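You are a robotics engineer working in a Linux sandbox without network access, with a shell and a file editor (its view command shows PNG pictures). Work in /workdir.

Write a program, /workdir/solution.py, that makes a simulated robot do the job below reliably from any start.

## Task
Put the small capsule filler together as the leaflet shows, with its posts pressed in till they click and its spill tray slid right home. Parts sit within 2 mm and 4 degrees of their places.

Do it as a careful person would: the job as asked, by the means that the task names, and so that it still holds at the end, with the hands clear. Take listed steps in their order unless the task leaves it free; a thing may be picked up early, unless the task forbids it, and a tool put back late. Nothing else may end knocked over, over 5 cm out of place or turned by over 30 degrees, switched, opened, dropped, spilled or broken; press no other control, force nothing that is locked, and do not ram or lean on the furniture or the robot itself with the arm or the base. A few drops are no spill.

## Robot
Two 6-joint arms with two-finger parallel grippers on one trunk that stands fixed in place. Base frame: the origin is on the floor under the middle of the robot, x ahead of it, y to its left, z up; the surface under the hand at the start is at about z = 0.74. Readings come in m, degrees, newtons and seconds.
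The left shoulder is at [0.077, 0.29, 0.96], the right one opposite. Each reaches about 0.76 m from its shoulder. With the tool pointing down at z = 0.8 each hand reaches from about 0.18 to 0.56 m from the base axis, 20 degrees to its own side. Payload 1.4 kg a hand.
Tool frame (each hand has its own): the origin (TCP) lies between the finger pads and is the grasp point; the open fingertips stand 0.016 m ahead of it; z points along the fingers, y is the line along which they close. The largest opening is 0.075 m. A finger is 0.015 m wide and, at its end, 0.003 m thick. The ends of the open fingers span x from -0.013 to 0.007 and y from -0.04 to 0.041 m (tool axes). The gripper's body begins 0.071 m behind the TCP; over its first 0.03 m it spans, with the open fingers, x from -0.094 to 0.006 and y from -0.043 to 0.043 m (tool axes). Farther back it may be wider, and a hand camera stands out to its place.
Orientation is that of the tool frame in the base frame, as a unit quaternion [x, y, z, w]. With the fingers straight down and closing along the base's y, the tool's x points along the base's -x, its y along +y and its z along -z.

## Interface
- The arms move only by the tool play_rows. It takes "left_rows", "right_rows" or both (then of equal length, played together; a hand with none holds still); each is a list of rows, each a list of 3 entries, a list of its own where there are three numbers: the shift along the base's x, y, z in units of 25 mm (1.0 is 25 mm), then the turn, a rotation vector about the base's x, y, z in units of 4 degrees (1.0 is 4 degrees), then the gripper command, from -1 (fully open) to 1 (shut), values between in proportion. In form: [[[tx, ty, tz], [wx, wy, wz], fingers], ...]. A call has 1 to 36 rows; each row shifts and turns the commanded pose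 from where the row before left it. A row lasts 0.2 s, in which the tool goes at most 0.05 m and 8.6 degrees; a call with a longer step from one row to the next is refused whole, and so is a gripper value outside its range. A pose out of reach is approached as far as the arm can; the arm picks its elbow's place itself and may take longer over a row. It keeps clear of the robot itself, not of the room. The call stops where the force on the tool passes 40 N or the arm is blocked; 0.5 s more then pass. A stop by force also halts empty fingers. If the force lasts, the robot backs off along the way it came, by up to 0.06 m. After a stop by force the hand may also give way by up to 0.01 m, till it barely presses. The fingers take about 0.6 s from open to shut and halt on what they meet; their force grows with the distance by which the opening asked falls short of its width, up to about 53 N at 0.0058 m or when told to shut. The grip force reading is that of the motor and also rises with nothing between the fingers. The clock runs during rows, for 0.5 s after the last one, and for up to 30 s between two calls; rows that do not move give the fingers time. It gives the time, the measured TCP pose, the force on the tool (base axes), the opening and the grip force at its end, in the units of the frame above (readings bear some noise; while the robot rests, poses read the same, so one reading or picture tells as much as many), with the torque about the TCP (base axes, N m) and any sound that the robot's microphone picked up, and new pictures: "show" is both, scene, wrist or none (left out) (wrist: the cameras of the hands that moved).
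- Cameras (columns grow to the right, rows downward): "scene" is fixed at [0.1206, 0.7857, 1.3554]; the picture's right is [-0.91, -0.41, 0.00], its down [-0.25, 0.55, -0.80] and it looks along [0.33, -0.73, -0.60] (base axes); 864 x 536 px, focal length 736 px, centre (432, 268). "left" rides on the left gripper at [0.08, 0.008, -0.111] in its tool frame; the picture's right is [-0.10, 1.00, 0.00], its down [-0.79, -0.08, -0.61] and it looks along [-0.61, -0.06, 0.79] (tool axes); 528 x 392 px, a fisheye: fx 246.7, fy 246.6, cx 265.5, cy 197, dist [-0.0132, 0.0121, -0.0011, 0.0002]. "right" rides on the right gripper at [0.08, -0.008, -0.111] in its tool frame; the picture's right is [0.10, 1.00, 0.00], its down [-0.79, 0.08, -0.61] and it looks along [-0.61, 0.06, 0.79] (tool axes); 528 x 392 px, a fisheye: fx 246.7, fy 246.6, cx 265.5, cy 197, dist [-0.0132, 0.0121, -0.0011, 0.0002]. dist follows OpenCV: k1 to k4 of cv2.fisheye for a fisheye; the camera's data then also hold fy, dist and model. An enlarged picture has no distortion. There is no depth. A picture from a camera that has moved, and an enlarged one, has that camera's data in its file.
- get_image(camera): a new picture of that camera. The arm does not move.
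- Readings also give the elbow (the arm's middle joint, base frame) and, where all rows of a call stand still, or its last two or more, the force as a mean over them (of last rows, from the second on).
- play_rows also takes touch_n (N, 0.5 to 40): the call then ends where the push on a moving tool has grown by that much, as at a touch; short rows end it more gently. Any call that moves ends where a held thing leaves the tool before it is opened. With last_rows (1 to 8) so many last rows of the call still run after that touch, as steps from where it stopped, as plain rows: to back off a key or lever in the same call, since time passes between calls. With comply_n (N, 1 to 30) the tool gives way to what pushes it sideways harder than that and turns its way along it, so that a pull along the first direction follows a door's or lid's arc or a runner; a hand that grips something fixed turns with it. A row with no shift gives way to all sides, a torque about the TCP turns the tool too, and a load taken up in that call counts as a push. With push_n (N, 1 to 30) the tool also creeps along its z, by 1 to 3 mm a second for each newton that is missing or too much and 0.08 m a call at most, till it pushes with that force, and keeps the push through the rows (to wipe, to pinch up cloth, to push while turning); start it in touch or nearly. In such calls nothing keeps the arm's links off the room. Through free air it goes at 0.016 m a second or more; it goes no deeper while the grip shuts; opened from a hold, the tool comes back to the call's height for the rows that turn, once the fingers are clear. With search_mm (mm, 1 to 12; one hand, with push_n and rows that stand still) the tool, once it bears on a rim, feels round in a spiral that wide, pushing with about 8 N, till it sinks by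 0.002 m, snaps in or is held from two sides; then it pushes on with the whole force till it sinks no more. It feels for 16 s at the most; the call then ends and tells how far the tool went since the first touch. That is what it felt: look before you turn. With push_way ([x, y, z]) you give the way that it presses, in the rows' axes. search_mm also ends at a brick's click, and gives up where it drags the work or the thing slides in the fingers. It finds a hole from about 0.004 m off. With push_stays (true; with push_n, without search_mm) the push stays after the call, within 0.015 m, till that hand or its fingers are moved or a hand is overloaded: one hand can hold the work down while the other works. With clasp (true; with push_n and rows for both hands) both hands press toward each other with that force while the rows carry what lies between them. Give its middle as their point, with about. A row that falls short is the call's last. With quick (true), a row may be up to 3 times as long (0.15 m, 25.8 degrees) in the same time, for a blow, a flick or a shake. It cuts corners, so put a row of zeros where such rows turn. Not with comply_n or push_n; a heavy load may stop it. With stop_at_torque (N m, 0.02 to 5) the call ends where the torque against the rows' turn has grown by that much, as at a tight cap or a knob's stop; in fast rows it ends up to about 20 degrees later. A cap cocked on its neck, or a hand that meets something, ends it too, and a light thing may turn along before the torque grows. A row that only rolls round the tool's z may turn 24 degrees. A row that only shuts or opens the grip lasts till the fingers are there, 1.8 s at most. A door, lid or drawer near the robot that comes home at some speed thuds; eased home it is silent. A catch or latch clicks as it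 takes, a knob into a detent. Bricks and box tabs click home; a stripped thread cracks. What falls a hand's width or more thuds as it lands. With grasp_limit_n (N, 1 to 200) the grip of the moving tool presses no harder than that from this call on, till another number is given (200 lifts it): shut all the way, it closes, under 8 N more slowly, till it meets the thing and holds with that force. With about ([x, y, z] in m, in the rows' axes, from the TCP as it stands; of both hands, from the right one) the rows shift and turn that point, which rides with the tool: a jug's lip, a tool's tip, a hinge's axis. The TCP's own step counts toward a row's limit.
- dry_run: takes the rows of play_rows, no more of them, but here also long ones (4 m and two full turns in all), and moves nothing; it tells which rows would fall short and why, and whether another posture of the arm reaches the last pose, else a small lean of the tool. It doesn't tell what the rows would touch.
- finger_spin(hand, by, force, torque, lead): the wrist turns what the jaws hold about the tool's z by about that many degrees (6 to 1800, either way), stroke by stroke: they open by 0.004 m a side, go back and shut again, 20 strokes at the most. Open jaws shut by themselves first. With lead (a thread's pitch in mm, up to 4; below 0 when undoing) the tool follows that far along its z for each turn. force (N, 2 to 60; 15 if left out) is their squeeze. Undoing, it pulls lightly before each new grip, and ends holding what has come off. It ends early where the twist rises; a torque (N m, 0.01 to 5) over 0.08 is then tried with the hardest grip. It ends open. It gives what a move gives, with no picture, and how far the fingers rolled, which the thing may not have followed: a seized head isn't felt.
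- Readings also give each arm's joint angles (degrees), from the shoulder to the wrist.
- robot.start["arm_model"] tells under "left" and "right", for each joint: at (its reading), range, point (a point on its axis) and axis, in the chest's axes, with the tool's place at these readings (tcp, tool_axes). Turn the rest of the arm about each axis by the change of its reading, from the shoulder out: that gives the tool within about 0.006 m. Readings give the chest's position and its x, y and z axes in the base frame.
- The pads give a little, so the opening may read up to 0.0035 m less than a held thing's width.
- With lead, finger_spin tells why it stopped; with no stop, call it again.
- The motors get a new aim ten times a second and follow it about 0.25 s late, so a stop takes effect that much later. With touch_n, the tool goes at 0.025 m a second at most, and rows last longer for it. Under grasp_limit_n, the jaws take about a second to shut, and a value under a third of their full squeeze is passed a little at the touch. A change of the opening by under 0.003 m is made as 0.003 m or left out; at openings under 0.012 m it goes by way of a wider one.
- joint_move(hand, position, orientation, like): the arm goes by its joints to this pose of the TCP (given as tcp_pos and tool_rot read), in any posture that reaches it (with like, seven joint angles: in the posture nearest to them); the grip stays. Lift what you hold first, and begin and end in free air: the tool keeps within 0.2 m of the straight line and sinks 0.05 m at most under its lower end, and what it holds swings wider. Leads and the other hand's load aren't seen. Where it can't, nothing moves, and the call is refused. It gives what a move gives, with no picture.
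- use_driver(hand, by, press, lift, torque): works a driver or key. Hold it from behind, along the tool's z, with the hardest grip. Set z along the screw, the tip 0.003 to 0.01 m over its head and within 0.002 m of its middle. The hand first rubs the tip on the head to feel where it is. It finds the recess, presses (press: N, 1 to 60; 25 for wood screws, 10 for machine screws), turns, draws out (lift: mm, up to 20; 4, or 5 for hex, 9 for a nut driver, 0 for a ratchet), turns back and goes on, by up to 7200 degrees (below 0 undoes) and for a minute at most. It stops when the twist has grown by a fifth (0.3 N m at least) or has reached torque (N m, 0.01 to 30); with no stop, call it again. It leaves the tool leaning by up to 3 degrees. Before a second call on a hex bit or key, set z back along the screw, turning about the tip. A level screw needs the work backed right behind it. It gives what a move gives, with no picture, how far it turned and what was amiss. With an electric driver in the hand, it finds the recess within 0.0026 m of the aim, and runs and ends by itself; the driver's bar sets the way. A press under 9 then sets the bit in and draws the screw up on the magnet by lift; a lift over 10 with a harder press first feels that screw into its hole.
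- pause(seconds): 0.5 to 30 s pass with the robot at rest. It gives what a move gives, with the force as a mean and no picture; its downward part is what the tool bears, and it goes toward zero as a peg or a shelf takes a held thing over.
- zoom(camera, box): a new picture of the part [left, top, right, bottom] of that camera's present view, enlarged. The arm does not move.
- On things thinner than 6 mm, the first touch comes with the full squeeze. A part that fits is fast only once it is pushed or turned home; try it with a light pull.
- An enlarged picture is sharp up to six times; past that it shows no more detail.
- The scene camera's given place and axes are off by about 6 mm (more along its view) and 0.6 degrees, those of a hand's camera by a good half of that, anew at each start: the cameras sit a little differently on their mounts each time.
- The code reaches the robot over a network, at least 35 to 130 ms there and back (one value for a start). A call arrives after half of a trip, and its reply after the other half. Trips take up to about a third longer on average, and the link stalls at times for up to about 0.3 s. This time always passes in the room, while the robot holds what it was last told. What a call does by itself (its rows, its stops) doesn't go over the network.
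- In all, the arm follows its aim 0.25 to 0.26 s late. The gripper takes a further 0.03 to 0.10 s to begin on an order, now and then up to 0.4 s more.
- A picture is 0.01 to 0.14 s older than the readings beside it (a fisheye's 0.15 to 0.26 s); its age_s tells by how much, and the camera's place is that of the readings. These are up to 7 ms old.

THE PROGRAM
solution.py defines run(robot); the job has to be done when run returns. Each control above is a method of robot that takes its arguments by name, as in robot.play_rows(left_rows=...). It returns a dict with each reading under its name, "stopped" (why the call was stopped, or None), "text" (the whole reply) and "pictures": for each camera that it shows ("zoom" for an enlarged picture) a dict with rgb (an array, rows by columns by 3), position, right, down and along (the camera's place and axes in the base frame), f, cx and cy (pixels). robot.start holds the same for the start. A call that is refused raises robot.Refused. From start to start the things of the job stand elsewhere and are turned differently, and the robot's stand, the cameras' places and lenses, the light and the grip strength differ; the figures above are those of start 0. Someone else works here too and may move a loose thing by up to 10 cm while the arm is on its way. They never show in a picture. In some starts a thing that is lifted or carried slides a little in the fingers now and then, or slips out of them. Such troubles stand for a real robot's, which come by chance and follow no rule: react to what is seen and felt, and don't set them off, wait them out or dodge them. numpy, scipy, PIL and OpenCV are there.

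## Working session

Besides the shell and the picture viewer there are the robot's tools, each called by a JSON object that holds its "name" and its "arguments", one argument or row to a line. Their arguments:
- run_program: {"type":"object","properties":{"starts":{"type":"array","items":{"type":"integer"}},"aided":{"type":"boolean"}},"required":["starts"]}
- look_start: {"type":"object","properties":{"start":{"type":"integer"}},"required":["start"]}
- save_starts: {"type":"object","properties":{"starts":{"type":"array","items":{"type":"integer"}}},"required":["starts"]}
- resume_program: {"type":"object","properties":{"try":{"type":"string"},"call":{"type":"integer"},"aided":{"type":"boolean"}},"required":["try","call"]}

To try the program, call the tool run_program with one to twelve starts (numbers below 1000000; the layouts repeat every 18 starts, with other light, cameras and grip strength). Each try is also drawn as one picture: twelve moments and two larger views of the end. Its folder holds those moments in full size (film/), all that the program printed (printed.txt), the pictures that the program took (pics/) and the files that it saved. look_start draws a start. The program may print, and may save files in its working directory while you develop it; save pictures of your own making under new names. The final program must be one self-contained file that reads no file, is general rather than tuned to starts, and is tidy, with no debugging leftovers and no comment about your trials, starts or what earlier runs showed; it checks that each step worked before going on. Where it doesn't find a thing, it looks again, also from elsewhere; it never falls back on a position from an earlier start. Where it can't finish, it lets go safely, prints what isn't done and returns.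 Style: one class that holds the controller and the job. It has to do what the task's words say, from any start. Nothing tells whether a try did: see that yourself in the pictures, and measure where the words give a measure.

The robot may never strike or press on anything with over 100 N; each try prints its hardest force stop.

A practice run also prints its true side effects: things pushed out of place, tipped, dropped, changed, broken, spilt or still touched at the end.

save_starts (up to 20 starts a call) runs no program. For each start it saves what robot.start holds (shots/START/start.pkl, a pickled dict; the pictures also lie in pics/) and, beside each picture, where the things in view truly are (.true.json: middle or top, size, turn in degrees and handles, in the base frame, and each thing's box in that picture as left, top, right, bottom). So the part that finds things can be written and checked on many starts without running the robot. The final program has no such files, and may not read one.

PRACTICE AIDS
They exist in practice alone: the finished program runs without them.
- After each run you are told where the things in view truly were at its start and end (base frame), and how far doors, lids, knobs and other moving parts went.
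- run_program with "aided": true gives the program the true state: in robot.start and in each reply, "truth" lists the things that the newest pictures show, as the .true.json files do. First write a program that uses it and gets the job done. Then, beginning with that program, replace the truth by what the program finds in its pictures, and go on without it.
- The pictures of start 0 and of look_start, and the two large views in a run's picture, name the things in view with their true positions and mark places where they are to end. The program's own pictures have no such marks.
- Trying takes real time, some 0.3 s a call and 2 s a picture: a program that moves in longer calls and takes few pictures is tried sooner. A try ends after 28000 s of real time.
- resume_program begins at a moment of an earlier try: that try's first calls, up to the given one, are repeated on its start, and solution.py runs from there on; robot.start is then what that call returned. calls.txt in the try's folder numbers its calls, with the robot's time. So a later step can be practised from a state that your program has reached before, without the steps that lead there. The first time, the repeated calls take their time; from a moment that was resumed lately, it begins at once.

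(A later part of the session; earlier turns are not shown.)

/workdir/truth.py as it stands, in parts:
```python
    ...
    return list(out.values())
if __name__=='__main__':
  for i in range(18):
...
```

```bash
cd /workdir; cat runs/*3_start0/printed.txt
```

```text
/workdir/runs/003_start0 ['.link', 'solution.py', 'printed.txt', 'pics']
[0. 0. 0.] t 0.8 err [0.1 0.2 0. ] rel [0.1 0.2 0. ] [0.003, 1.0, 0.003, 0.002] [0.2, 0.2, -0.2] 0.22
time: 0.8
left_tcp_pos: [0.3118, 0.1213, 0.9612]
left_tool_rot: [0.003, 1.0, 0.003, 0.002]
left_wrist_force: [0.2, 0.2, -0.2]
left_mean force: [-0.47, -0.18, -0.22]
left_wrist_torque: [0.03, -0.02, -0.02]
left_finger_gap: 0.075
left_gripper_force: 0.1
left_joint angles: [31.4, 16.2, 0.0, 90.2, 73.5, 90.4, 31.1]
left_elbow: [0.14, 0.2511, 1.2142]
right_tcp_pos: [0.2622, -0.0782, 0.9941]
right_tool_rot: [-0.003, 1.0, 0.0, 0.003]
right_wrist_force: [0.8, -0.1, 0.8]
right_mean force: [-0.13, -0.08, -0.2]
right_wrist_torque: [-0.04, 0.0, -0.02]
right_finger_gap: 0.075
right_gripper_force: 0.0
right_joint angles: [42.2, 12.8, 0.0, 87.0, 79.9, 90.3, 41.9]
right_elbow: [0.118, -0.247, 1.2171]
left joints allow a turn about the tool's z of: [80.0, -90.0]
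chest position: [-0.0, -0.0, 0.96]
chest axes: [[1.0, 0.0, 0.0], [0.0, 1.0, 0.0], [0.0, 0.0, 1.0]]
{'stopped': None, 'time': 0.8, 'left_tcp_pos': [0.3118, 0.1213, 0.9612], 'left_tool_rot': [0.003, 1.0, 0.003, 0.002], 'left_wrist_force': [0.2, 0.2, -0.2], 'left_mean force': [-0.47, -0.18, -0.22], 'left_wrist_torque': [0.03, -0.02, -0.02], 'left_finger_gap': 0.075, 'left_gripper_force': 0.1, 'left_joint angles': [31.4, 16.2, 0.0, 90.2, 73.5, 90.4, 31.1], 'left_elbow': [0.14, 0.2511, 1.2142], 'right_tcp_pos': [0.2622, -0.0782, 0.9941], 'right_tool_rot': [-0.003, 1.0, 0.0, 0.003], 'right_wrist_force': [0.8, -0.1, 0.8], 'right_mean force': [-0.13, -0.08, -0.2], 'right_wrist_torque': [-0.04, 0.0, -0.02], 'right_finger_gap': 0.075, 'right_gripper_force': 0.0, 'right_joint angles': [42.2, 12.8, 0.0, 87.0, 79.9, 90.3, 41.9], 'right_elbow': [0.118, -0.247, 1.2171], "left joints allow a turn about the tool's z of": [80.0, -90.0], 'chest position': [-0.0, -0.0, 0.96], 'chest axes': [[1.0, 0.0, 0.0], [0.0, 1.0, 0.0], [0.0, 0.0, 1.0]], 'pictures': {}}
[0. 0. 0.] t 1.6 err [0.1 0.2 0. ] rel [0.1 0.2 0. ] [0.003, 1.0, 0.003, 0.002] [0.5, -0.1, 0.0] 0.2
[ 50.  50. -80.] t 3.0 err [1.4 0.2 5.9] rel [ 51.4  50.2 -74.1] [0.002, 1.0, 0.001, 0.008] [0.4, -1.8, 2.4] 0.35
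[0. 0. 0.] t 3.8 err [1.5 0.4 5.9] rel [ 51.5  50.4 -74.1] [0.001, 1.0, 0.002, 0.008] [0.3, -1.0, 1.2] 0.2
[0. 0. 0.] t 5.6 err [1.4 0.5 5.8] rel [ 51.4  50.5 -74.2] [0.001, 1.0, 0.002, 0.008] [0.3, -0.4, 1.8] 0.4
[1. 0. 0.] t 6.4 err [0.2 0.1 4.4] rel [ 51.2  50.1 -75.6] [0.001, 1.0, 0.002, 0.006] [-0.8, 0.0, 1.2] 0.38
[1. 0. 0.] t 7.2 err [-1.1  0.4  3.5] rel [ 50.9  50.4 -76.5] [0.002, 1.0, 0.003, 0.004] [-1.1, 0.3, 1.4] 0.21
[1. 0. 0.] t 8.0 err [-2.2  0.2  2. ] rel [ 50.8  50.2 -78. ] [0.002, 1.0, 0.004, 0.003] [-5.2, 1.6, -0.5] 0.21
[1. 0. 0.] t 8.8 err [-2.6 -0.1  1.7] rel [ 51.4  49.9 -78.3] [0.002, 1.0, 0.004, 0.002] [-5.9, 2.1, -0.7] 0.22
[1. 0. 0.] t 9.6 err [-2.8  0.   0.8] rel [ 52.2  50.  -79.2] [0.002, 1.0, 0.004, 0.002] [-3.8, 0.8, -0.5] 0.22
[1. 0. 0.] t 10.4 err [-2.  -0.4  0.8] rel [ 54.   49.6 -79.2] [0.002, 1.0, 0.004, 0.003] [-6.2, 0.3, -1.2] 0.21
[1. 0. 0.] t 11.2 err [-1.9 -0.9  0.8] rel [ 55.1  49.1 -79.2] [0.002, 1.0, 0.003, 0.003] [-4.3, 0.7, -0.7] 0.23
[1. 0. 0.] t 11.9 err [-1.6 -0.8  0.5] rel [ 56.4  49.2 -79.5] [0.002, 1.0, 0.003, 0.003] [-6.9, 1.1, -0.2] 0.29
[-1.  0.  0.] t 12.8 err [-0.7 -1.   0.6] rel [ 56.3  49.  -79.4] [0.002, 1.0, 0.003, 0.003] [-1.7, -0.6, 0.1] 0.22
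[-1.  0.  0.] t 13.5 err [ 0.2 -1.   0.6] rel [ 56.2  49.  -79.4] [0.002, 1.0, 0.003, 0.003] [0.1, 0.8, 0.5] 0.21
[-1.  0.  0.] t 14.3 err [ 1.1 -1.2  0.6] rel [ 56.1  48.8 -79.4] [0.002, 1.0, 0.003, 0.003] [0.8, -0.2, 0.0] 0.21
[-1.  0.  0.] t 15.1 err [ 1.8 -0.8  0.1] rel [ 55.8  49.2 -79.9] [0.002, 1.0, 0.003, 0.003] [3.4, -1.5, 0.5] 0.21
[-1.  0.  0.] t 15.9 err [ 0.2 -0.5 -1.3] rel [ 53.2  49.5 -81.3] [0.003, 1.0, 0.004, -0.001] [4.5, -1.5, 0.2] 0.22
[-1.  0.  0.] t 16.7 err [-0.6 -0.7 -2.2] rel [ 51.4  49.3 -82.2] [0.004, 1.0, 0.005, -0.003] [5.3, -2.6, -0.2] 0.22
[-1.  0.  0.] t 17.5 err [-0.2  0.  -2.7] rel [ 50.8  50.  -82.7] [0.004, 1.0, 0.005, -0.003] [3.5, -0.6, -0.5] 0.29
[-1.  0.  0.] t 18.3 err [ 0.   0.3 -2.9] rel [ 50.   50.3 -82.9] [0.004, 1.0, 0.005, -0.003] [3.3, -0.9, -0.3] 0.22
[0. 1. 0.] t 19.1 err [ 0.   0.  -1.9] rel [ 50.   51.  -81.9] [0.003, 1.0, 0.005, -0.002] [3.1, -1.6, 0.6] 0.22
[0. 1. 0.] t 19.9 err [ 0.1 -0.7 -1.9] rel [ 50.1  51.3 -81.9] [0.002, 1.0, 0.005, -0.003] [1.5, -1.0, 0.1] 0.23
[0. 1. 0.] t 20.7 err [ 0.3 -1.5 -2.3] rel [ 50.3  51.5 -82.3] [0.002, 1.0, 0.005, -0.002] [3.1, -1.7, -0.1] 0.24
[0. 1. 0.] t 21.5 err [-0.1 -1.8 -2.4] rel [ 49.9  52.2 -82.4] [0.002, 1.0, 0.005, -0.002] [2.4, -2.8, 0.0] 0.22
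[0. 1. 0.] t 22.3 err [-0.8 -1.8 -2.8] rel [ 49.2  53.2 -82.8] [0.002, 1.0, 0.005, -0.003] [3.6, -1.9, -0.2] 0.22
[0. 1. 0.] t 23.1 err [-1.3 -2.1 -3. ] rel [ 48.7  53.9 -83. ] [0.002, 1.0, 0.005, -0.003] [3.4, -2.8, -0.4] 0.31
[0. 1. 0.] t 23.9 err [-0.6 -1.3 -2.9] rel [ 49.4  55.7 -82.9] [0.001, 1.0, 0.005, -0.003] [3.7, -1.1, -0.1] 0.23
[0. 1. 0.] t 24.7 err [-0.6 -2.3 -2.6] rel [ 49.4  55.7 -82.6] [0.001, 1.0, 0.005, -0.003] [3.0, -1.6, -0.1] 0.2
[ 0. -1.  0.] t 25.5 err [-0.7 -1.3 -2.6] rel [ 49.3  55.7 -82.6] [0.001, 1.0, 0.005, -0.003] [0.4, 0.0, -0.7] 0.22
[ 0. -1.  0.] t 26.3 err [-0.7 -0.5 -2.5] rel [ 49.3  55.5 -82.5] [0.001, 1.0, 0.005, -0.003] [3.5, -1.4, -0.7] 0.21
[ 0. -1.  0.] t 27.1 err [-1.1 -0.4 -2.5] rel [ 48.9  54.6 -82.5] [0.002, 1.0, 0.005, -0.003] [-1.4, 0.0, -0.7] 0.22
[ 0. -1.  0.] t 27.9 err [-1.2  0.3 -2.5] rel [ 48.8  54.3 -82.5] [0.003, 1.0, 0.005, -0.003] [0.6, 0.6, -0.5] 0.21
[ 0. -1.  0.] t 28.7 err [-1.1  1.4 -2.4] rel [ 48.9  54.4 -82.4] [0.003, 1.0, 0.005, -0.003] [-0.4, -0.1, -1.5] 0.3
[ 0. -1.  0.] t 29.5 err [-1.3  2.  -2.7] rel [ 48.7  54.  -82.7] [0.003, 1.0, 0.005, -0.003] [-0.5, 1.2, -0.5] 0.2
[ 0. -1.  0.] t 30.3 err [-1.3  2.3 -2.3] rel [ 48.7  53.3 -82.3] [0.003, 1.0, 0.005, -0.003] [-1.1, 1.4, -1.9] 0.2
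[ 0. -1.  0.] t 31.1 err [-1.5  2.8 -2.1] rel [ 48.5  52.8 -82.1] [0.003, 1.0, 0.005, -0.003] [-1.3, 1.0, -0.8] 0.21
[0. 0. 1.] t 31.9 err [-1.9  2.2 -2.6] rel [ 48.1  52.2 -81.6] [0.003, 1.0, 0.005, -0.003] [-1.8, 1.7, -2.6] 0.2
[0. 0. 1.] t 32.6 err [-1.8  2.2 -3.6] rel [ 48.2  52.2 -81.6] [0.003, 1.0, 0.005, -0.003] [-1.8, 0.5, -0.9] 0.19
[0. 0. 1.] t 33.5 err [-1.3  2.2 -4. ] rel [ 48.7  52.2 -81. ] [0.003, 1.0, 0.005, -0.003] [-0.4, 0.7, -1.4] 0.2
[0. 0. 1.] t 34.2 err [-1.4  2.3 -4.1] rel [ 48.6  52.3 -80.1] [0.003, 1.0, 0.005, -0.003] [-1.3, 0.6, -1.3] 0.28
[0. 0. 1.] t 35.0 err [-1.3  2.2 -5. ] rel [ 48.7  52.2 -80. ] [0.003, 1.0, 0.005, -0.003] [-0.5, 0.8, -1.1] 0.2
[0. 0. 1.] t 35.8 err [-1.9  2.1 -5.6] rel [ 48.1  52.1 -79.6] [0.003, 1.0, 0.006, -0.004] [-1.6, 0.8, -2.0] 0.19
[0. 0. 1.] t 36.6 err [-2.2  2.6 -5.9] rel [ 47.8  52.6 -78.9] [0.003, 1.0, 0.006, -0.005] [-1.1, 0.8, -2.2] 0.19
[0. 0. 1.] t 37.4 err [-1.6  2.  -5.4] rel [ 48.4  52.  -77.4] [0.003, 1.0, 0.006, -0.004] [-0.4, 0.6, -2.2] 0.19
[ 0.  0. -1.] t 38.2 err [-1.3  2.1 -4.6] rel [ 48.7  52.1 -77.6] [0.003, 1.0, 0.006, -0.004] [0.9, 0.7, -0.3] 0.2
[ 0.  0. -1.] t 39.0 err [-1.3  1.9 -3.5] rel [ 48.7  51.9 -77.5] [0.003, 1.0, 0.006, -0.004] [0.2, 0.5, -1.4] 0.21
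[ 0.  0. -1.] t 39.8 err [-1.1  1.9 -2.5] rel [ 48.9  51.9 -77.5] [0.003, 1.0, 0.005, -0.004] [0.4, 0.5, 0.0] 0.26
[ 0.  0. -1.] t 40.6 err [-1.1  1.8 -1.5] rel [ 48.9  51.8 -77.5] [0.003, 1.0, 0.005, -0.004] [0.7, 0.9, -0.2] 0.19
[ 0.  0. -1.] t 41.4 err [-0.4  1.9 -0.6] rel [ 49.6  51.9 -77.6] [0.003, 1.0, 0.005, -0.003] [0.0, -0.2, 0.7] 0.19
[ 0.  0. -1.] t 42.2 err [0.3 1.6 0.2] rel [ 50.3  51.6 -77.8] [0.003, 1.0, 0.004, -0.001] [1.8, -0.4, -0.5] 0.19
[ 0.  0. -1.] t 43.0 err [1.2 1.4 0.9] rel [ 51.2  51.4 -78.1] [0.003, 1.0, 0.004, 0.001] [0.8, 0.0, 1.4] 0.19
[ 0.  0. -1.] t 43.8 err [1.3 1.2 1.8] rel [ 51.3  51.2 -78.2] [0.003, 1.0, 0.004, 0.002] [2.3, -0.7, 0.1] 0.18
[20.  0.  0.] t 44.8 err [-2.7 -2.5  0.8] rel [ 67.3  47.5 -79.2] [0.003, 1.0, 0.003, 0.004] [-4.9, 0.4, -0.7] 0.24
[-20.   0.   0.] t 46.0 err [-0.1  1.4 -2.7] rel [ 49.9  51.4 -82.7] [0.002, 1.0, 0.005, -0.002] [6.4, -1.1, 0.3] 0.36
[-20.   0.   0.] t 47.0 err [ 0.5  0.3 -2.5] rel [ 30.5  50.3 -82.5] [0.003, 1.0, 0.005, -0.002] [4.0, -1.0, 0.7] 0.24
[20.  0.  0.] t 48.0 err [-3.2 -3.3 -0. ] rel [ 46.8  46.7 -80. ] [0.003, 1.0, 0.002, 0.004] [-3.4, 1.3, -0.6] 0.25
[ 0. 20.  0.] t 49.0 err [ 2.1 -3.9 -0.6] rel [ 52.1  66.1 -80.6] [0.001, 1.0, 0.003, 0.003] [3.1, -1.2, 0.8] 0.26
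[  0. -20.   0.] t 50.0 err [-1.8  1.7  1.1] rel [ 48.2  51.7 -78.9] [0.004, 1.0, 0.003, 0.004] [-3.5, 2.2, -1.2] 0.26
[  0. -20.   0.] t 51.0 err [-1.1  2.7  0.5] rel [ 48.9  32.7 -79.5] [0.004, 1.0, 0.003, 0.004] [-4.7, 2.3, -0.8] 0.36
[ 0. 20.  0.] t 52.0 err [-1.6 -2.3 -3.4] rel [ 48.4  47.7 -83.4] [0.001, 1.0, 0.005, -0.003] [4.6, -2.0, -0.5] 0.25
[ 0.  0. 20.] t 53.0 err [-3.3 -1.3 -7.9] rel [ 46.7  48.7 -67.9] [0.001, 1.0, 0.007, -0.007] [-1.0, -0.8, -2.2] 0.25
[  0.   0. -20.] t 54.0 err [ 2.  -2.7  5. ] rel [ 52.   47.3 -75. ] [0.002, 1.0, 0.001, 0.008] [0.7, -1.5, 1.6] 0.29
[  0.   0. -20.] t 55.0 err [ 1.4 -2.1  4.7] rel [ 51.4  47.9 -95.3] [0.002, 1.0, 0.001, 0.008] [1.2, -1.1, 2.2] 0.27
[ 0.  0. 20.] t 56.0 err [-3.8  1.4 -6.2] rel [ 46.2  51.4 -86.2] [0.002, 1.0, 0.007, -0.007] [1.1, -0.9, -2.1] 0.25
{'stopped': None, 'text': 'left hand would fall short: row 1 (row 1: joint 4 at its end (1 is at the shoulder); short by 0.132 m and 0.0 degrees; no clear posture reaches the last pose from here)', 'left hand would fall short': 'row 1 (row 1: joint 4 at its end (1 is at the shoulder); short by 0.132 m and 0.0 degrees; no clear posture reaches the last pose from here)', 'pictures': {}}
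time: 57.7
left_tcp_pos: [0.3582, 0.1725, 0.875]
left_tool_rot: [0.002, 1.0, 0.007, -0.007]
left_wrist_force: [-0.6, -0.7, -2.3]
left_mean force: [-0.63, -0.34, -1.86]
left_wrist_torque: [-0.01, -0.04, 0.03]
left_finger_gap: 0.075
left_gripper_force: 0.1
left_joint angles: [20.6, 25.0, 0.0, 98.3, 57.7, 90.5, 20.4]
left_elbow: [0.1829, 0.2538, 1.199]
right_tcp_pos: [0.2621, -0.0782, 0.9942]
right_tool_rot: [-0.003, 1.0, 0.0, 0.003]
right_wrist_force: [-0.2, 0.3, -0.3]
right_mean force: [0.13, -0.03, 0.04]
right_wrist_torque: [0.02, 0.01, 0.0]
right_finger_gap: 0.075
right_gripper_force: 0.1
right_joint angles: [42.2, 12.8, 0.0, 87.0, 79.9, 90.3, 41.9]
right_elbow: [0.118, -0.247, 1.2171]
chest position: [-0.0, -0.0, 0.96]
chest axes: [[1.0, 0.0, 0.0], [0.0, 1.0, 0.0], [0.0, 0.0, 1.0]]
dict_keys(['stopped', 'text', 'taken', 'pictures']) taken
```

```bash
mkdir -p /workdir/dev; cd /workdir; cat > dev/dlib.py <<'E'
import numpy as np, pickle, cv2
from scipy.spatial.transform import Rotation as Rot
DOWN=np.diag([-1.,1,-1])
def rz(a): return Rot.from_euler('z',a,degrees=True).as_matrix()
def ry(a): return Rot.from_euler('y',a,degrees=True).as_matrix()
def rx(a): return Rot.from_euler('x',a,degrees=True).as_matrix()
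def tool(yaw,lean=0,roll=0): return rz(yaw)@ry(-lean)@rx(roll)@DOWN
def project(p,X):
    X=np.atleast_2d(X)
    R=np.array([p['right'],p['down'],p['along']]); c=(X-p['position'])@R.T
    if p.get('model')=='fisheye':
        r=np.hypot(c[:,0],c[:,1]); th=np.arctan2(r,c[:,2]); k=p['dist']
        d=th*(1+k[0]*th**2+k[1]*th**4+k[2]*th**6+k[3]*th**8)/np.maximum(r,1e-9)
        return np.c_[p['f']*c[:,0]*d+p['cx'],p['fy']*c[:,1]*d+p['cy']]
    return np.c_[p['f']*c[:,0]/c[:,2]+p['cx'],p['f']*c[:,1]/c[:,2]+p['cy']]
class Arm:
    def __init__(s,robot,h):
        s.robot=robot;s.h=h;s.r=robot.start
        s.p=np.array(s.r[h+'_tcp_pos']);s.R=Rot.from_quat(s.r[h+'_tool_rot']).as_matrix();s.g=-1
        s.log=[]
        s.cam={k:v for k,v in robot.start['pictures'][h].items() if k!='rgb'} if h in robot.start['pictures'] else None
        if s.cam is not None:
            s.cp=s.R.T@(s.cam['position']-s.p); s.cR=s.R.T@np.array([s.cam['right'],s.cam['down'],s.cam['along']]).T
    @property
    def pos(s): return np.array(s.r[s.h+'_tcp_pos'])
    @property
    def rot(s): return Rot.from_quat(s.r[s.h+'_tool_rot']).as_matrix()
    @property
    def q(s): return np.array(s.r[s.h+'_joint angles'])
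    def play(s,rows,**k):
        s.r=s.robot.play_rows(**{s.h+'_rows':rows},**k)
        if s.r['stopped']: print('STOP',s.r['stopped'])
        return s.r
    def go(s,p,R=None,g=None,step=0.03,hold=1,**k):
        p=np.array(p,float); R=s.R if R is None else R
        if g is not None: s.g=g
        w=Rot.from_matrix(R@s.R.T).as_rotvec(degrees=True); d=p-s.p
        n=int(max(1,np.ceil(np.linalg.norm(d)/step),np.ceil(np.linalg.norm(w)/7)))
        rows=[[list(d/n/0.025),list(w/n/4),s.g]]*n+[[[0,0,0],[0,0,0],s.g]]*hold
        s.p=p;s.R=R
        for i in range(0,len(rows),36): s.play(rows[i:i+36],**k)
        return s.r
    def camnow(s):
        c=dict(s.cam); c['position']=s.pos+s.rot@s.cp; M=s.rot@s.cR
        c['right'],c['down'],c['along']=M.T
        return c
    def zoom_at(s,X,rad,tag=None):
        c=s.camnow(); u=project(c,X)[0]; d=np.linalg.norm(np.array(X)-c['position']); h=246*rad/d
        box=[int(max(0,u[0]-h)),int(max(0,u[1]-h)),int(min(528,u[0]+h)),int(min(392,u[1]+h))]
        return s.zoom(box,tag)
    def zoom(s,box,tag=None):
        z=s.robot.zoom(camera=s.h,box=box)['pictures']['zoom']
        s.log.append(dict(pic=z,tag=tag,box=box,r={k:v for k,v in s.r.items() if k not in('pictures','text')},cmd=(s.p,s.R)))
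        return z
    def image(s,tag=None):
        z=s.robot.get_image(camera=s.h)['pictures'][s.h]
        s.log.append(dict(pic=z,tag=tag,r={k:v for k,v in s.r.items() if k not in('pictures','text')},cmd=(s.p,s.R)))
        return z
    def save(s): pickle.dump(s.log,open(s.h+'.pkl','wb'))
def find(robot,name):
    return [t for t in robot.start['truth'] if t['name']==name]
E
cat > solution.py <<'E'
import sys; sys.path.insert(0,'/workdir/dev')
from dlib import *
import time
def run(robot):
    L=Arm(robot,'left');R=Arm(robot,'right')
    L.go([0.25,0.35,0.98],tool(0))
    P=np.array([0.366,-0.209,0.753])
    for yaw,lean,d,z in [(0,0,(0.03,0),0.86),(0,0,(0.03,0),0.82),(0,0,(0.06,0),0.92),(30,0,(0.03,0.02),0.85),(60,0,(0.02,0.03),0.85),(90,0,(0,0.03),0.85),(120,0,(-0.02,0.03),0.85),(60,0,(0.02,0.03),0.85),(0,0,(0.03,0),0.86),(-40,0,(0.02,-0.02),0.85),(-80,0,(0,-0.03),0.85),(0,0,(0.03,0),0.86),(0,20,(0.0,0),0.86),(0,-20,(0.06,0),0.86),(0,0,(0.12,0),0.86),(0,0,(-0.04,0),0.86),(0,0,(0.03,0.09),0.86),(0,0,(0.03,-0.09),0.86)]:
        R.go([P[0]+d[0],P[1]+d[1],z],tool(yaw,lean),hold=2)
        t=time.time()
        zz=R.zoom_at(P,0.10,'plate')
        print(yaw,lean,R.q,zz['rgb'].shape,zz['f'],time.time()-t)
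    R.image()
    R.zoom([0,0,528,392]);R.zoom([100,50,428,200]); R.zoom([240,150,280,190])
    for e in R.log[-3:]: print(e['box'],{k:(v if k!='rgb' else v.shape) for k,v in e['pic'].items()})
    R.save()
E
```

```text
(no output)
```

{"name": "run_program", "arguments": {
  "starts": [0]
}}

```text
start 0: the program ran to its end; ended at 44 s after 41 calls; force stops 0; side effects: none; picture: runs/004_start0/film.png
truly, at the start (base frame, m): filler base middle [0.363, 0.0, 0.751], turned 171.0 degrees; spill tray middle [0.31, 0.252, 0.753], turned -77.0 degrees; spacer middle [0.505, 0.239, 0.753], turned -165.0 degrees; spacer middle [0.457, 0.407, 0.753], turned -67.0 degrees; spacer middle [0.362, 0.369, 0.753], turned 67.0 degrees; spacer middle [0.352, 0.151, 0.753], turned -156.0 degrees; narrow body plate middle [0.366, -0.209, 0.748], turned -93.0 degrees; narrow middle plate middle [0.448, -0.214, 0.748], turned -93.0 degrees; narrow capping plate middle [0.285, -0.205, 0.75], turned -93.0 degrees; narrow tamper middle [0.359, -0.333, 0.761], turned -3.0 degrees; guide post middle [0.436, 0.367, 0.777], turned -77.0 degrees; guide post middle [0.448, 0.313, 0.777], turned -77.0 degrees; guide post middle [0.461, 0.258, 0.777], turned -77.0 degrees; guide post middle [0.473, 0.203, 0.777], turned -77.0 degrees; post tray middle [0.372, 0.266, 0.747], turned -77.0 degrees; plate tray middle [0.364, -0.245, 0.744], turned -93.0 degrees
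truly, at the end (base frame, m): filler base middle [0.363, 0.0, 0.751], turned 171.0 degrees; spill tray middle [0.31, 0.252, 0.753], turned -77.0 degrees; spacer middle [0.505, 0.239, 0.753], turned -165.0 degrees; spacer middle [0.457, 0.407, 0.753], turned -67.0 degrees; spacer middle [0.362, 0.369, 0.753], turned 67.0 degrees; spacer middle [0.352, 0.151, 0.753], turned -156.0 degrees; narrow body plate middle [0.366, -0.209, 0.748], turned -93.0 degrees; narrow middle plate middle [0.448, -0.214, 0.748], turned -93.0 degrees; narrow capping plate middle [0.285, -0.205, 0.75], turned -93.0 degrees; narrow tamper middle [0.359, -0.333, 0.761], turned -3.0 degrees; guide post middle [0.436, 0.367, 0.777], turned -77.0 degrees; guide post middle [0.448, 0.313, 0.777], turned -77.0 degrees; guide post middle [0.461, 0.258, 0.777], turned -77.0 degrees; guide post middle [0.473, 0.203, 0.777], turned -77.0 degrees; plate tray middle [0.364, -0.245, 0.744], turned -93.0 degrees; post tray middle [0.372, 0.266, 0.747], turned -77.0 degrees
0 0 [13.6 29.9  0.  93.7 56.5 90.5 13.6] (528, 528, 3) 421.0 0.5037353038787842
0 0 [13.6 33.4  0.  96.9 48.8 90.5 13.6] (528, 528, 3) 337.6 0.43510961532592773
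0 0 [12.7 33.3  0.  74.  72.1 90.6 12.5] (528, 528, 3) 540.1 0.4105358123779297
30 0 [19.5 33.3  0.  91.7 55.4 90.3 -9.7] (528, 528, 3) 388.3 0.462505578994751
60 0 [ 24.2  30.4   0.   97.   53.   90.1 -35.2] (528, 528, 3) 385.5 0.4010734558105469
90 0 [ 28.1  23.4   0.  107.2  49.8  90.  -61.2] (528, 528, 3) 390.4 0.39859557151794434
120 0 [ 30.7  16.    0.  117.5  47.3  90.  -88.4] (528, 528, 3) 386.2 0.5059466361999512
60 0 [ 24.7  29.1   0.   97.8  52.6  90.1 -35.9] (528, 528, 3) 391.8 0.45563602447509766
0 0 [13.7 30.4  0.  93.9 55.5 90.2 13.2] (528, 528, 3) 412.0 0.49785757064819336
-40 0 [  7.2  26.6   0.  103.   51.1  90.3  46.6] (528, 528, 3) 387.7 0.4125392436981201
-80 0 [  3.5  17.1   0.  116.3  47.2  90.3  82.9] (528, 528, 3) 384.7 0.4317774772644043
0 0 [13.3 29.8  0.  94.4 55.4 90.1 14.2] (528, 528, 3) 414.2 0.5036923885345459
0 20 [ 17.3   9.    0.  123.6  28.7  95.7  16.3] (528, 528, 3) 392.4 0.40780067443847656
0 -20 [11.5 55.7  0.  55.2 86.8 86.9 11.1] (528, 528, 3) 450.7 0.4057798385620117
0 0 [11.2 51.3  0.  59.4 69.2 89.7 11.2] (528, 528, 3) 395.4 0.4561469554901123
0 0 [ 16.5  17.1   0.  114.7  48.   89.7  16.4] (528, 528, 3) 540.7 0.42627954483032227
0 0 [25.7 34.6  0.  86.8 57.1 89.9 25.5] (528, 528, 3) 242.3 0.41673922538757324
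0 0 [ 0.5 27.9  0.  98.6 53.2 90.3  0.7] (528, 528, 3) 237.9 0.4820244312286377
[0, 0, 528, 392] {'position': array([ 0.3123, -0.3047,  0.9658]), 'right': array([-0.0935,  0.9956, -0.0063]), 'down': array([0.7838, 0.0775, 0.6161]), 'along': array([ 0.6139,  0.0527, -0.7876]), 'f': 123.1, 'cx': 263.8, 'cy': 263.8, 'age_s': 0.214, 'rgb': (528, 528, 3)}
[100, 50, 428, 200] {'position': array([ 0.3123, -0.3047,  0.9658]), 'right': array([-0.0935,  0.9956, -0.0063]), 'down': array([0.7838, 0.0775, 0.6161]), 'along': array([ 0.6139,  0.0527, -0.7876]), 'f': 283.7, 'cx': 267.3, 'cy': 380.6, 'age_s': 0.224, 'rgb': (528, 528, 3)}
[240, 150, 280, 190] {'position': array([ 0.3123, -0.3047,  0.9658]), 'right': array([-0.0935,  0.9956, -0.0063]), 'down': array([0.7838, 0.0775, 0.6161]), 'along': array([ 0.6139,  0.0527, -0.7876]), 'f': 1969.7, 'cx': 308.9, 'cy': 482.8, 'age_s': 0.234, 'rgb': (528, 528, 3)}
```

```bash
cd /workdir; cat > dev/mont.py <<'E'
import sys,cv2,numpy as np,pickle,glob
def mont(ims,cols=4,w=480,h=None,out='/workdir/pics/m.png',labels=None):
    h=h or w
    o=[]
    for i,im in enumerate(ims):
        s=min(w/im.shape[1],h/im.shape[0]); r=cv2.resize(im,None,fx=s,fy=s,interpolation=cv2.INTER_AREA if s<1 else cv2.INTER_CUBIC)
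        c=np.zeros((h,w,3),np.uint8); r=r[:h,:w]; c[:r.shape[0],:r.shape[1]]=r
        cv2.putText(c,str(labels[i] if labels else i),(4,18),0,0.55,(0,255,255),2); o.append(c)
    while len(o)%cols: o.append(np.zeros((h,w,3),np.uint8))
    cv2.imwrite(out,np.vstack([np.hstack(o[i:i+cols]) for i in range(0,len(o),cols)]))
if __name__=='__main__':
    log=pickle.load(open(sys.argv[1],'rb'))
    idx=eval(sys.argv[2]) if len(sys.argv)>2 else range(len(log))
    cols=int(sys.argv[3]) if len(sys.argv)>3 else 4
    w=int(sys.argv[4]) if len(sys.argv)>4 else 400
    mont([log[i]['pic']['rgb'][...,::-1] for i in idx],cols,w,labels=list(idx))
E
python3 dev/mont.py runs/004_start0/right.pkl "[0,1,2,4,6,10,12,13,18,19,20,21]"
```

```text
(no output)
```

View /workdir/pics/m.png

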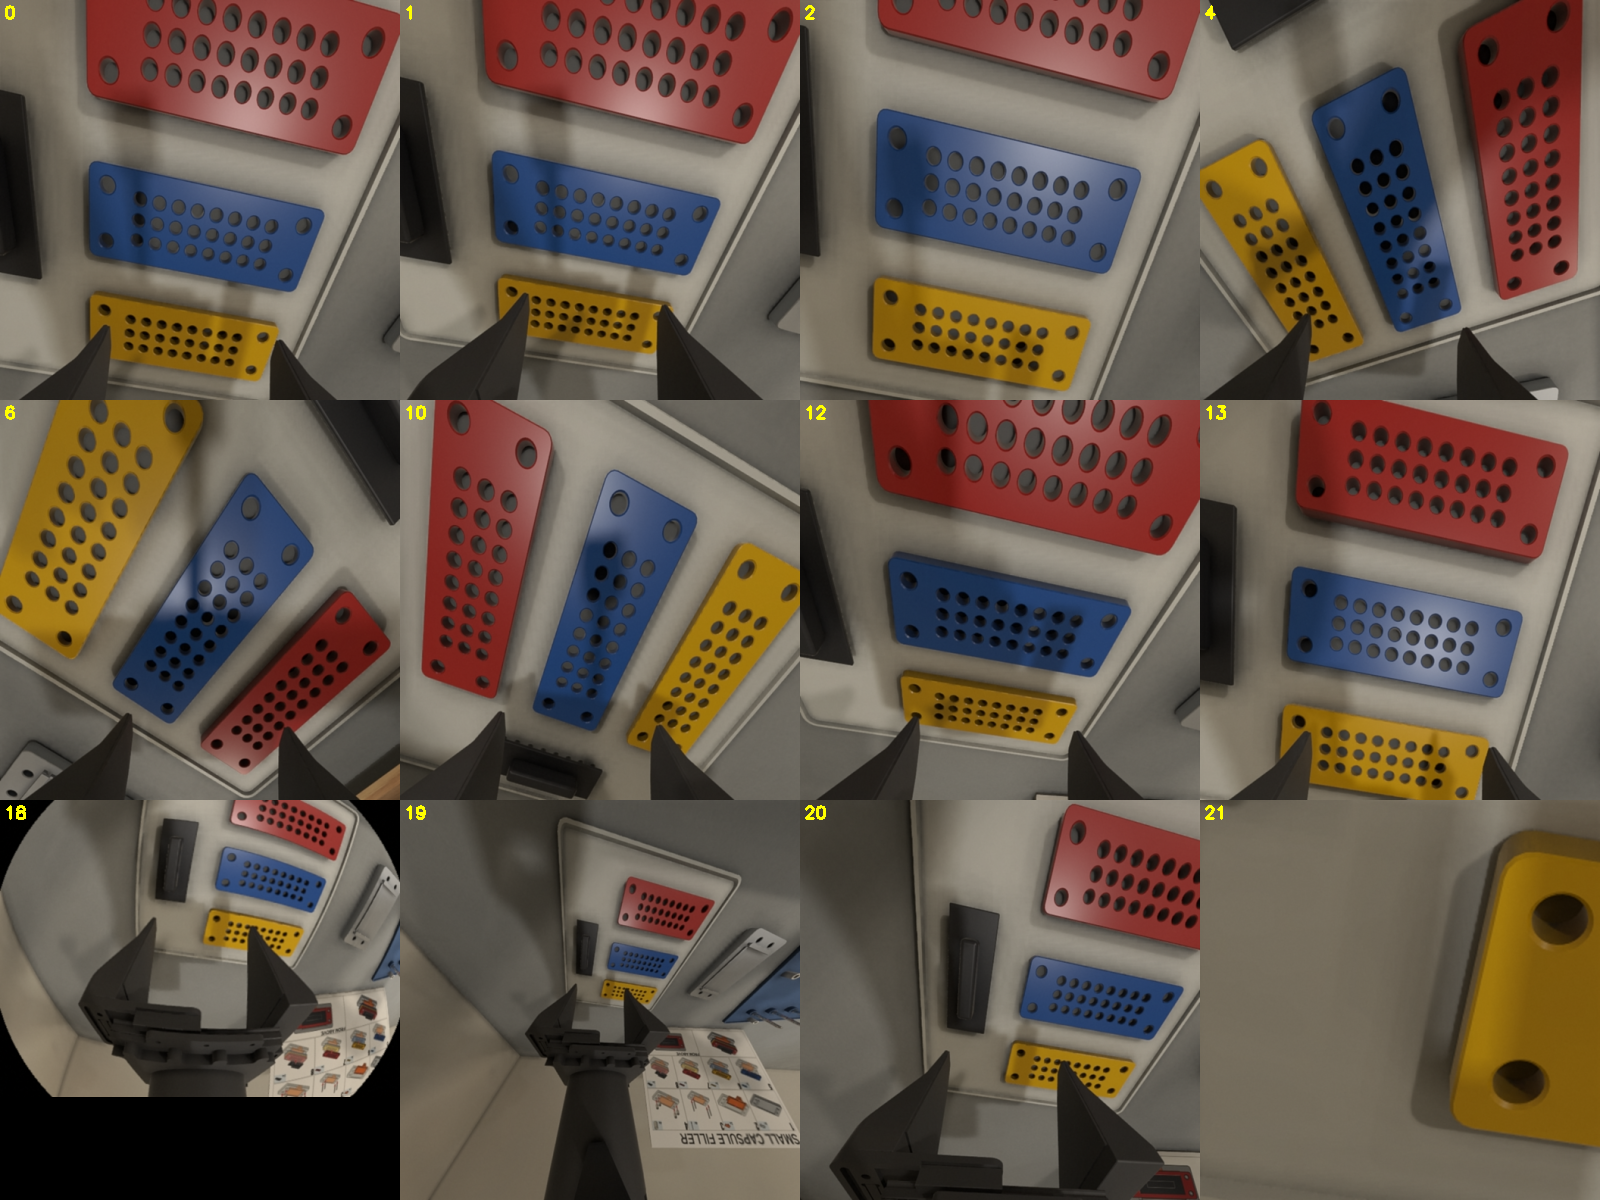

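```bash
cd /workdir; cat > solution.py <<'E'
import sys; sys.path.insert(0,'/workdir/dev')
from dlib import *
import time
def run(robot):
    L=Arm(robot,'left');R=Arm(robot,'right')
    S=[]
    sc={k:v for k,v in robot.start['pictures']['scene'].items() if k!='rgb'}
    L.go([0.2,0.55,1.0],tool(40));R.go([0.2,-0.55,1.0],tool(-40))
    seen=set()
    for t in robot.start['truth']:
        if 'tray' in t['name'] and t['name']!='spill tray': continue
        if t['name'] in seen: continue
        seen.add(t['name'])
        u=project(sc,t['centre'])[0]; d=np.linalg.norm(np.array(t['centre'])-sc['position']); h=max(44,sc['f']*max(t['size'])*0.45/d)
        box=[int(max(0,u[0]-h*1.6)),int(max(0,u[1]-h)),int(min(863,u[0]+h*1.6)),int(min(535,u[1]+h))]
        S.append(dict(pic=robot.zoom(camera='scene',box=box)['pictures']['zoom'],truth=t))
    pickle.dump(S,open('scene.pkl','wb'))
E
```

```text
(no output)
```

{"name": "run_program", "arguments": {
  "starts": [10,11,12,13,8],
  "aided": true
}}

```text
start 10: the program ran to its end; ended at 6 s after 10 calls; force stops 0; side effects: none; picture: runs/005_start10/film.png
truly, at the start (base frame, m): filler base middle [0.42, 0.036, 0.751], turned -38.0 degrees; spill tray middle [0.358, 0.338, 0.753], turned 13.0 degrees; spacer middle [0.341, 0.254, 0.753], turned 42.0 degrees; spacer middle [0.329, 0.173, 0.749], turned -118.0 degrees; spacer middle [0.296, 0.462, 0.753], turned 25.0 degrees; spacer middle [0.335, 0.456, 0.753], turned 34.0 degrees; narrow body plate middle [0.342, -0.201, 0.748], turned -70.0 degrees; narrow middle plate middle [0.419, -0.173, 0.748], turned -70.0 degrees; narrow capping plate middle [0.265, -0.229, 0.75], turned -70.0 degrees; narrow tamper middle [0.377, -0.341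, 0.761], turned 65.0 degrees; guide post middle [0.456, 0.432, 0.777], turned -86.0 degrees; guide post middle [0.46, 0.376, 0.777], turned -86.0 degrees; guide post middle [0.463, 0.321, 0.777], turned -86.0 degrees; guide post middle [0.467, 0.265, 0.777], turned -86.0 degrees; plate tray middle [0.355, -0.235, 0.744], turned -70.0 degrees; post tray middle [0.377, 0.343, 0.747], turned -86.0 degrees
truly, at the end (base frame, m): filler base middle [0.42, 0.036, 0.751], turned -38.0 degrees; spill tray middle [0.358, 0.338, 0.753], turned 13.0 degrees; spacer middle [0.341, 0.254, 0.753], turned 42.0 degrees; spacer middle [0.329, 0.173, 0.749], turned -118.0 degrees; spacer middle [0.296, 0.462, 0.753], turned 25.0 degrees; spacer middle [0.335, 0.456, 0.753], turned 34.0 degrees; narrow body plate middle [0.342, -0.201, 0.748], turned -70.0 degrees; narrow middle plate middle [0.419, -0.173, 0.748], turned -70.0 degrees; narrow capping plate middle [0.265, -0.229, 0.75], turned -70.0 degrees; narrow tamper middle [0.376, -0.342, 0.761], turned 65.0 degrees; guide post middle [0.456, 0.432, 0.777], turned -86.0 degrees; guide post middle [0.46, 0.376, 0.777], turned -86.0 degrees; guide post middle [0.463, 0.321, 0.777], turned -86.0 degrees; guide post middle [0.467, 0.265, 0.777], turned -86.0 degrees; post tray middle [0.377, 0.343, 0.747], turned -86.0 degrees; plate tray middle [0.355, -0.235, 0.744], turned -70.0 degrees

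start 11: the program ran to its end; ended at 8 s after 10 calls; force stops 0; side effects: none; picture: runs/005_start11/film.png
truly, at the start (base frame, m): filler base middle [0.443, -0.021, 0.751], turned -157.0 degrees; spill tray middle [0.27, 0.248, 0.753], turned 103.0 degrees; spacer middle [0.258, 0.143, 0.753], turned 40.0 degrees; spacer middle [0.338, 0.363, 0.753], turned -2.0 degrees; spacer middle [0.516, 0.18, 0.746], turned 79.0 degrees; spacer middle [0.302, 0.351, 0.753], turned -166.0 degrees; narrow body plate middle [0.403, -0.322, 0.748], turned -95.0 degrees; narrow middle plate middle [0.484, -0.328, 0.748], turned -95.0 degrees; narrow capping plate middle [0.321, -0.315, 0.75], turned -95.0 degrees; narrow tamper middle [0.321, -0.466, 0.761], turned 175.0 degrees; guide post middle [0.427, 0.335, 0.777], turned -87.0 degrees; guide post middle [0.43, 0.279, 0.777], turned -87.0 degrees; guide post middle [0.432, 0.223, 0.777], turned -87.0 degrees; guide post middle [0.435, 0.167, 0.777], turned -87.0 degrees; post tray middle [0.346, 0.247, 0.747], turned -87.0 degrees; plate tray middle [0.4, -0.357, 0.744], turned -95.0 degrees
truly, at the end (base frame, m): filler base middle [0.443, -0.021, 0.751], turned -157.0 degrees; spill tray middle [0.27, 0.248, 0.753], turned 103.0 degrees; spacer middle [0.258, 0.143, 0.753], turned 40.0 degrees; spacer middle [0.338, 0.363, 0.753], turned -2.0 degrees; spacer middle [0.516, 0.18, 0.746], turned 79.0 degrees; spacer middle [0.302, 0.351, 0.753], turned -166.0 degrees; narrow body plate middle [0.403, -0.322, 0.748], turned -95.0 degrees; narrow middle plate middle [0.484, -0.328, 0.748], turned -95.0 degrees; narrow capping plate middle [0.321, -0.315, 0.75], turned -95.0 degrees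; narrow tamper middle [0.321, -0.466, 0.761], turned 175.0 degrees; guide post middle [0.427, 0.335, 0.777], turned -87.0 degrees; guide post middle [0.43, 0.279, 0.777], turned -87.0 degrees; guide post middle [0.432, 0.223, 0.777], turned -87.0 degrees; guide post middle [0.435, 0.167, 0.777], turned -87.0 degrees; plate tray middle [0.4, -0.357, 0.744], turned -95.0 degrees; green t-shirt middle [0.455, 0.751, 0.781], its own corners (two of the hem, then the upper outer ends) [[0.319, 0.795, 0.742], [0.455, 0.77, 0.741], [0.369, 0.674, 0.743], [0.385, 0.83, 0.741]], the middle of its top edge [0.594, 0.742, 0.749], 13% lying open

start 12: the program ran to its end; ended at 8 s after 10 calls; force stops 0; side effects: none; picture: runs/005_start12/film.png
truly, at the start (base frame, m): filler base middle [0.337, 0.049, 0.751], turned 56.0 degrees; spill tray middle [0.308, 0.359, 0.753], turned 155.0 degrees; spacer middle [0.46, 0.351, 0.753], turned 3.0 degrees; spacer middle [0.492, 0.249, 0.753], turned -111.0 degrees; spacer middle [0.417, 0.259, 0.753], turned -146.0 degrees; spacer middle [0.236, 0.252, 0.753], turned 169.0 degrees; narrow body plate middle [0.342, -0.177, 0.748], turned -81.0 degrees; narrow middle plate middle [0.423, -0.165, 0.748], turned -81.0 degrees; narrow capping plate middle [0.261, -0.19, 0.75], turned -81.0 degrees; narrow tamper middle [0.331, -0.3, 0.761], turned -3.0 degrees; guide post middle [0.424, 0.403, 0.777], turned -81.0 degrees; guide post middle [0.433, 0.348, 0.777], turned -81.0 degrees; guide post middle [0.441, 0.293, 0.777], turned -81.0 degrees; guide post middle [0.45, 0.237, 0.777], turned -81.0 degrees; plate tray middle [0.348, -0.213, 0.744], turned -81.0 degrees; post tray middle [0.353, 0.307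, 0.747], turned -81.0 degrees
truly, at the end (base frame, m): filler base middle [0.337, 0.049, 0.751], turned 56.0 degrees; spill tray middle [0.308, 0.359, 0.753], turned 155.0 degrees; spacer middle [0.46, 0.351, 0.753], turned 3.0 degrees; spacer middle [0.492, 0.249, 0.753], turned -111.0 degrees; spacer middle [0.417, 0.259, 0.753], turned -146.0 degrees; spacer middle [0.236, 0.252, 0.753], turned 169.0 degrees; narrow body plate middle [0.342, -0.177, 0.748], turned -81.0 degrees; narrow middle plate middle [0.423, -0.165, 0.748], turned -81.0 degrees; narrow capping plate middle [0.261, -0.19, 0.75], turned -81.0 degrees; narrow tamper middle [0.331, -0.3, 0.761], turned -3.0 degrees; guide post middle [0.424, 0.403, 0.777], turned -81.0 degrees; guide post middle [0.433, 0.348, 0.777], turned -81.0 degrees; guide post middle [0.441, 0.293, 0.777], turned -81.0 degrees; guide post middle [0.45, 0.237, 0.777], turned -81.0 degrees; post tray middle [0.353, 0.307, 0.747], turned -81.0 degrees; plate tray middle [0.348, -0.213, 0.744], turned -81.0 degrees

start 13: the program ran to its end; ended at 8 s after 10 calls; force stops 0; side effects: none; picture: runs/005_start13/film.png
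truly, at the start (base frame, m): filler base middle [0.378, 0.051, 0.751], turned 178.0 degrees; spill tray middle [0.369, 0.337, 0.753], turned -97.0 degrees; spacer middle [0.373, 0.444, 0.753], turned 137.0 degrees; spacer middle [0.544, 0.228, 0.753], turned 54.0 degrees; spacer middle [0.404, 0.254, 0.753], turned 134.0 degrees; spacer middle [0.46, 0.364, 0.753], turned -17.0 degrees; narrow body plate middle [0.43, -0.168, 0.748], turned -82.0 degrees; narrow middle plate middle [0.511, -0.156, 0.748], turned -82.0 degrees; narrow capping plate middle [0.349, -0.18, 0.75], turned -82.0 degrees; narrow tamper middle [0.448, -0.291, 0.761], turned 8.0 degrees; guide post middle [0.525, 0.403, 0.777], turned -97.0 degrees; guide post middle [0.519, 0.348, 0.777], turned -97.0 degrees; guide post middle [0.512, 0.292, 0.777], turned -97.0 degrees; guide post middle [0.506, 0.237, 0.777], turned -97.0 degrees; plate tray middle [0.435, -0.204, 0.744], turned -82.0 degrees; post tray middle [0.431, 0.33, 0.747], turned -97.0 degrees
truly, at the end (base frame, m): filler base middle [0.378, 0.051, 0.751], turned 178.0 degrees; spill tray middle [0.369, 0.337, 0.753], turned -97.0 degrees; spacer middle [0.373, 0.444, 0.753], turned 137.0 degrees; spacer middle [0.544, 0.228, 0.753], turned 54.0 degrees; spacer middle [0.404, 0.254, 0.753], turned 134.0 degrees; spacer middle [0.46, 0.364, 0.753], turned -17.0 degrees; narrow body plate middle [0.43, -0.168, 0.748], turned -82.0 degrees; narrow middle plate middle [0.511, -0.156, 0.748], turned -82.0 degrees; narrow capping plate middle [0.349, -0.18, 0.75], turned -82.0 degrees; narrow tamper middle [0.448, -0.291, 0.761], turned 8.0 degrees; guide post middle [0.525, 0.403, 0.777], turned -97.0 degrees; guide post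 middle [0.519, 0.348, 0.777], turned -97.0 degrees; guide post middle [0.512, 0.292, 0.777], turned -97.0 degrees; guide post middle [0.506, 0.237, 0.777], turned -97.0 degrees; post tray middle [0.431, 0.33, 0.747], turned -97.0 degrees
STOP stopped in row 18 (right hand): the arm was blocked (forearm on something outside); the commanded pose is now the measured one

start 8: the program ran to its end; ended at 7 s after 10 calls; force stops 1, the hardest at 40 N; side effects: none; picture: runs/005_start8/film.png
truly, at the start (base frame, m): filler base middle [0.439, 0.015, 0.751], turned -121.0 degrees; spill tray middle [0.346, 0.325, 0.753], turned -89.0 degrees; spacer middle [0.458, 0.438, 0.753], turned -98.0 degrees; spacer middle [0.438, 0.242, 0.753], turned 14.0 degrees; spacer middle [0.338, 0.446, 0.753], turned 119.0 degrees; spacer middle [0.522, 0.338, 0.753], turned -90.0 degrees; narrow body plate middle [0.402, -0.238, 0.748], turned -80.0 degrees; narrow middle plate middle [0.483, -0.224, 0.748], turned -80.0 degrees; narrow capping plate middle [0.321, -0.252, 0.75], turned -80.0 degrees; narrow tamper middle [0.423, -0.36, 0.761], turned 10.0 degrees; guide post middle [0.493, 0.411, 0.777], turned -89.0 degrees; guide post middle [0.494, 0.355, 0.777], turned -89.0 degrees; guide post middle [0.495, 0.299, 0.777], turned -89.0 degrees; guide post middle [0.496, 0.243, 0.777], turned -89.0 degrees; post tray middle [0.409, 0.326, 0.747], turned -89.0 degrees; plate tray middle [0.408, -0.273, 0.744], turned -80.0 degrees
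truly, at the end (base frame, m): filler base middle [0.439, 0.015, 0.751], turned -121.0 degrees; spill tray middle [0.346, 0.325, 0.753], turned -89.0 degrees; spacer middle [0.458, 0.438, 0.753], turned -98.0 degrees; spacer middle [0.438, 0.242, 0.753], turned 14.0 degrees; spacer middle [0.338, 0.446, 0.753], turned 119.0 degrees; spacer middle [0.522, 0.338, 0.753], turned -90.0 degrees; narrow body plate middle [0.402, -0.238, 0.748], turned -80.0 degrees; narrow middle plate middle [0.483, -0.224, 0.748], turned -80.0 degrees; narrow capping plate middle [0.321, -0.252, 0.75], turned -80.0 degrees; narrow tamper middle [0.423, -0.36, 0.761], turned 10.0 degrees; guide post middle [0.493, 0.411, 0.777], turned -89.0 degrees; guide post middle [0.494, 0.355, 0.777], turned -89.0 degrees; guide post middle [0.495, 0.299, 0.777], turned -89.0 degrees; guide post middle [0.496, 0.243, 0.777], turned -89.0 degrees; post tray middle [0.409, 0.326, 0.747], turned -89.0 degrees; plate tray middle [0.408, -0.273, 0.744], turned -80.0 degrees
STOP stopped in row 15 (right hand): the force on the tool passed its limit at 40 N (the readings are from after the stop); the commanded pose is now the measured one
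```

```bash
cd /workdir; ls runs/005_start8/film; python3 -c "
import sys; sys.path.insert(0,'dev')
from mont import *
ims=[cv2.imread(sorted(glob.glob(f'runs/005_start{s}/film/*'))[-1]) for s in (8,13,11,10)]
mont(ims,2,864,536)
"
```

```text
00_0s.png
01_0s.png
02_0s.png
03_6s.png
04_6s.png
05_6s.png
06_6s.png
07_6s.png
08_6s.png
09_7s.png
10_7s.png
11_7s.png
```

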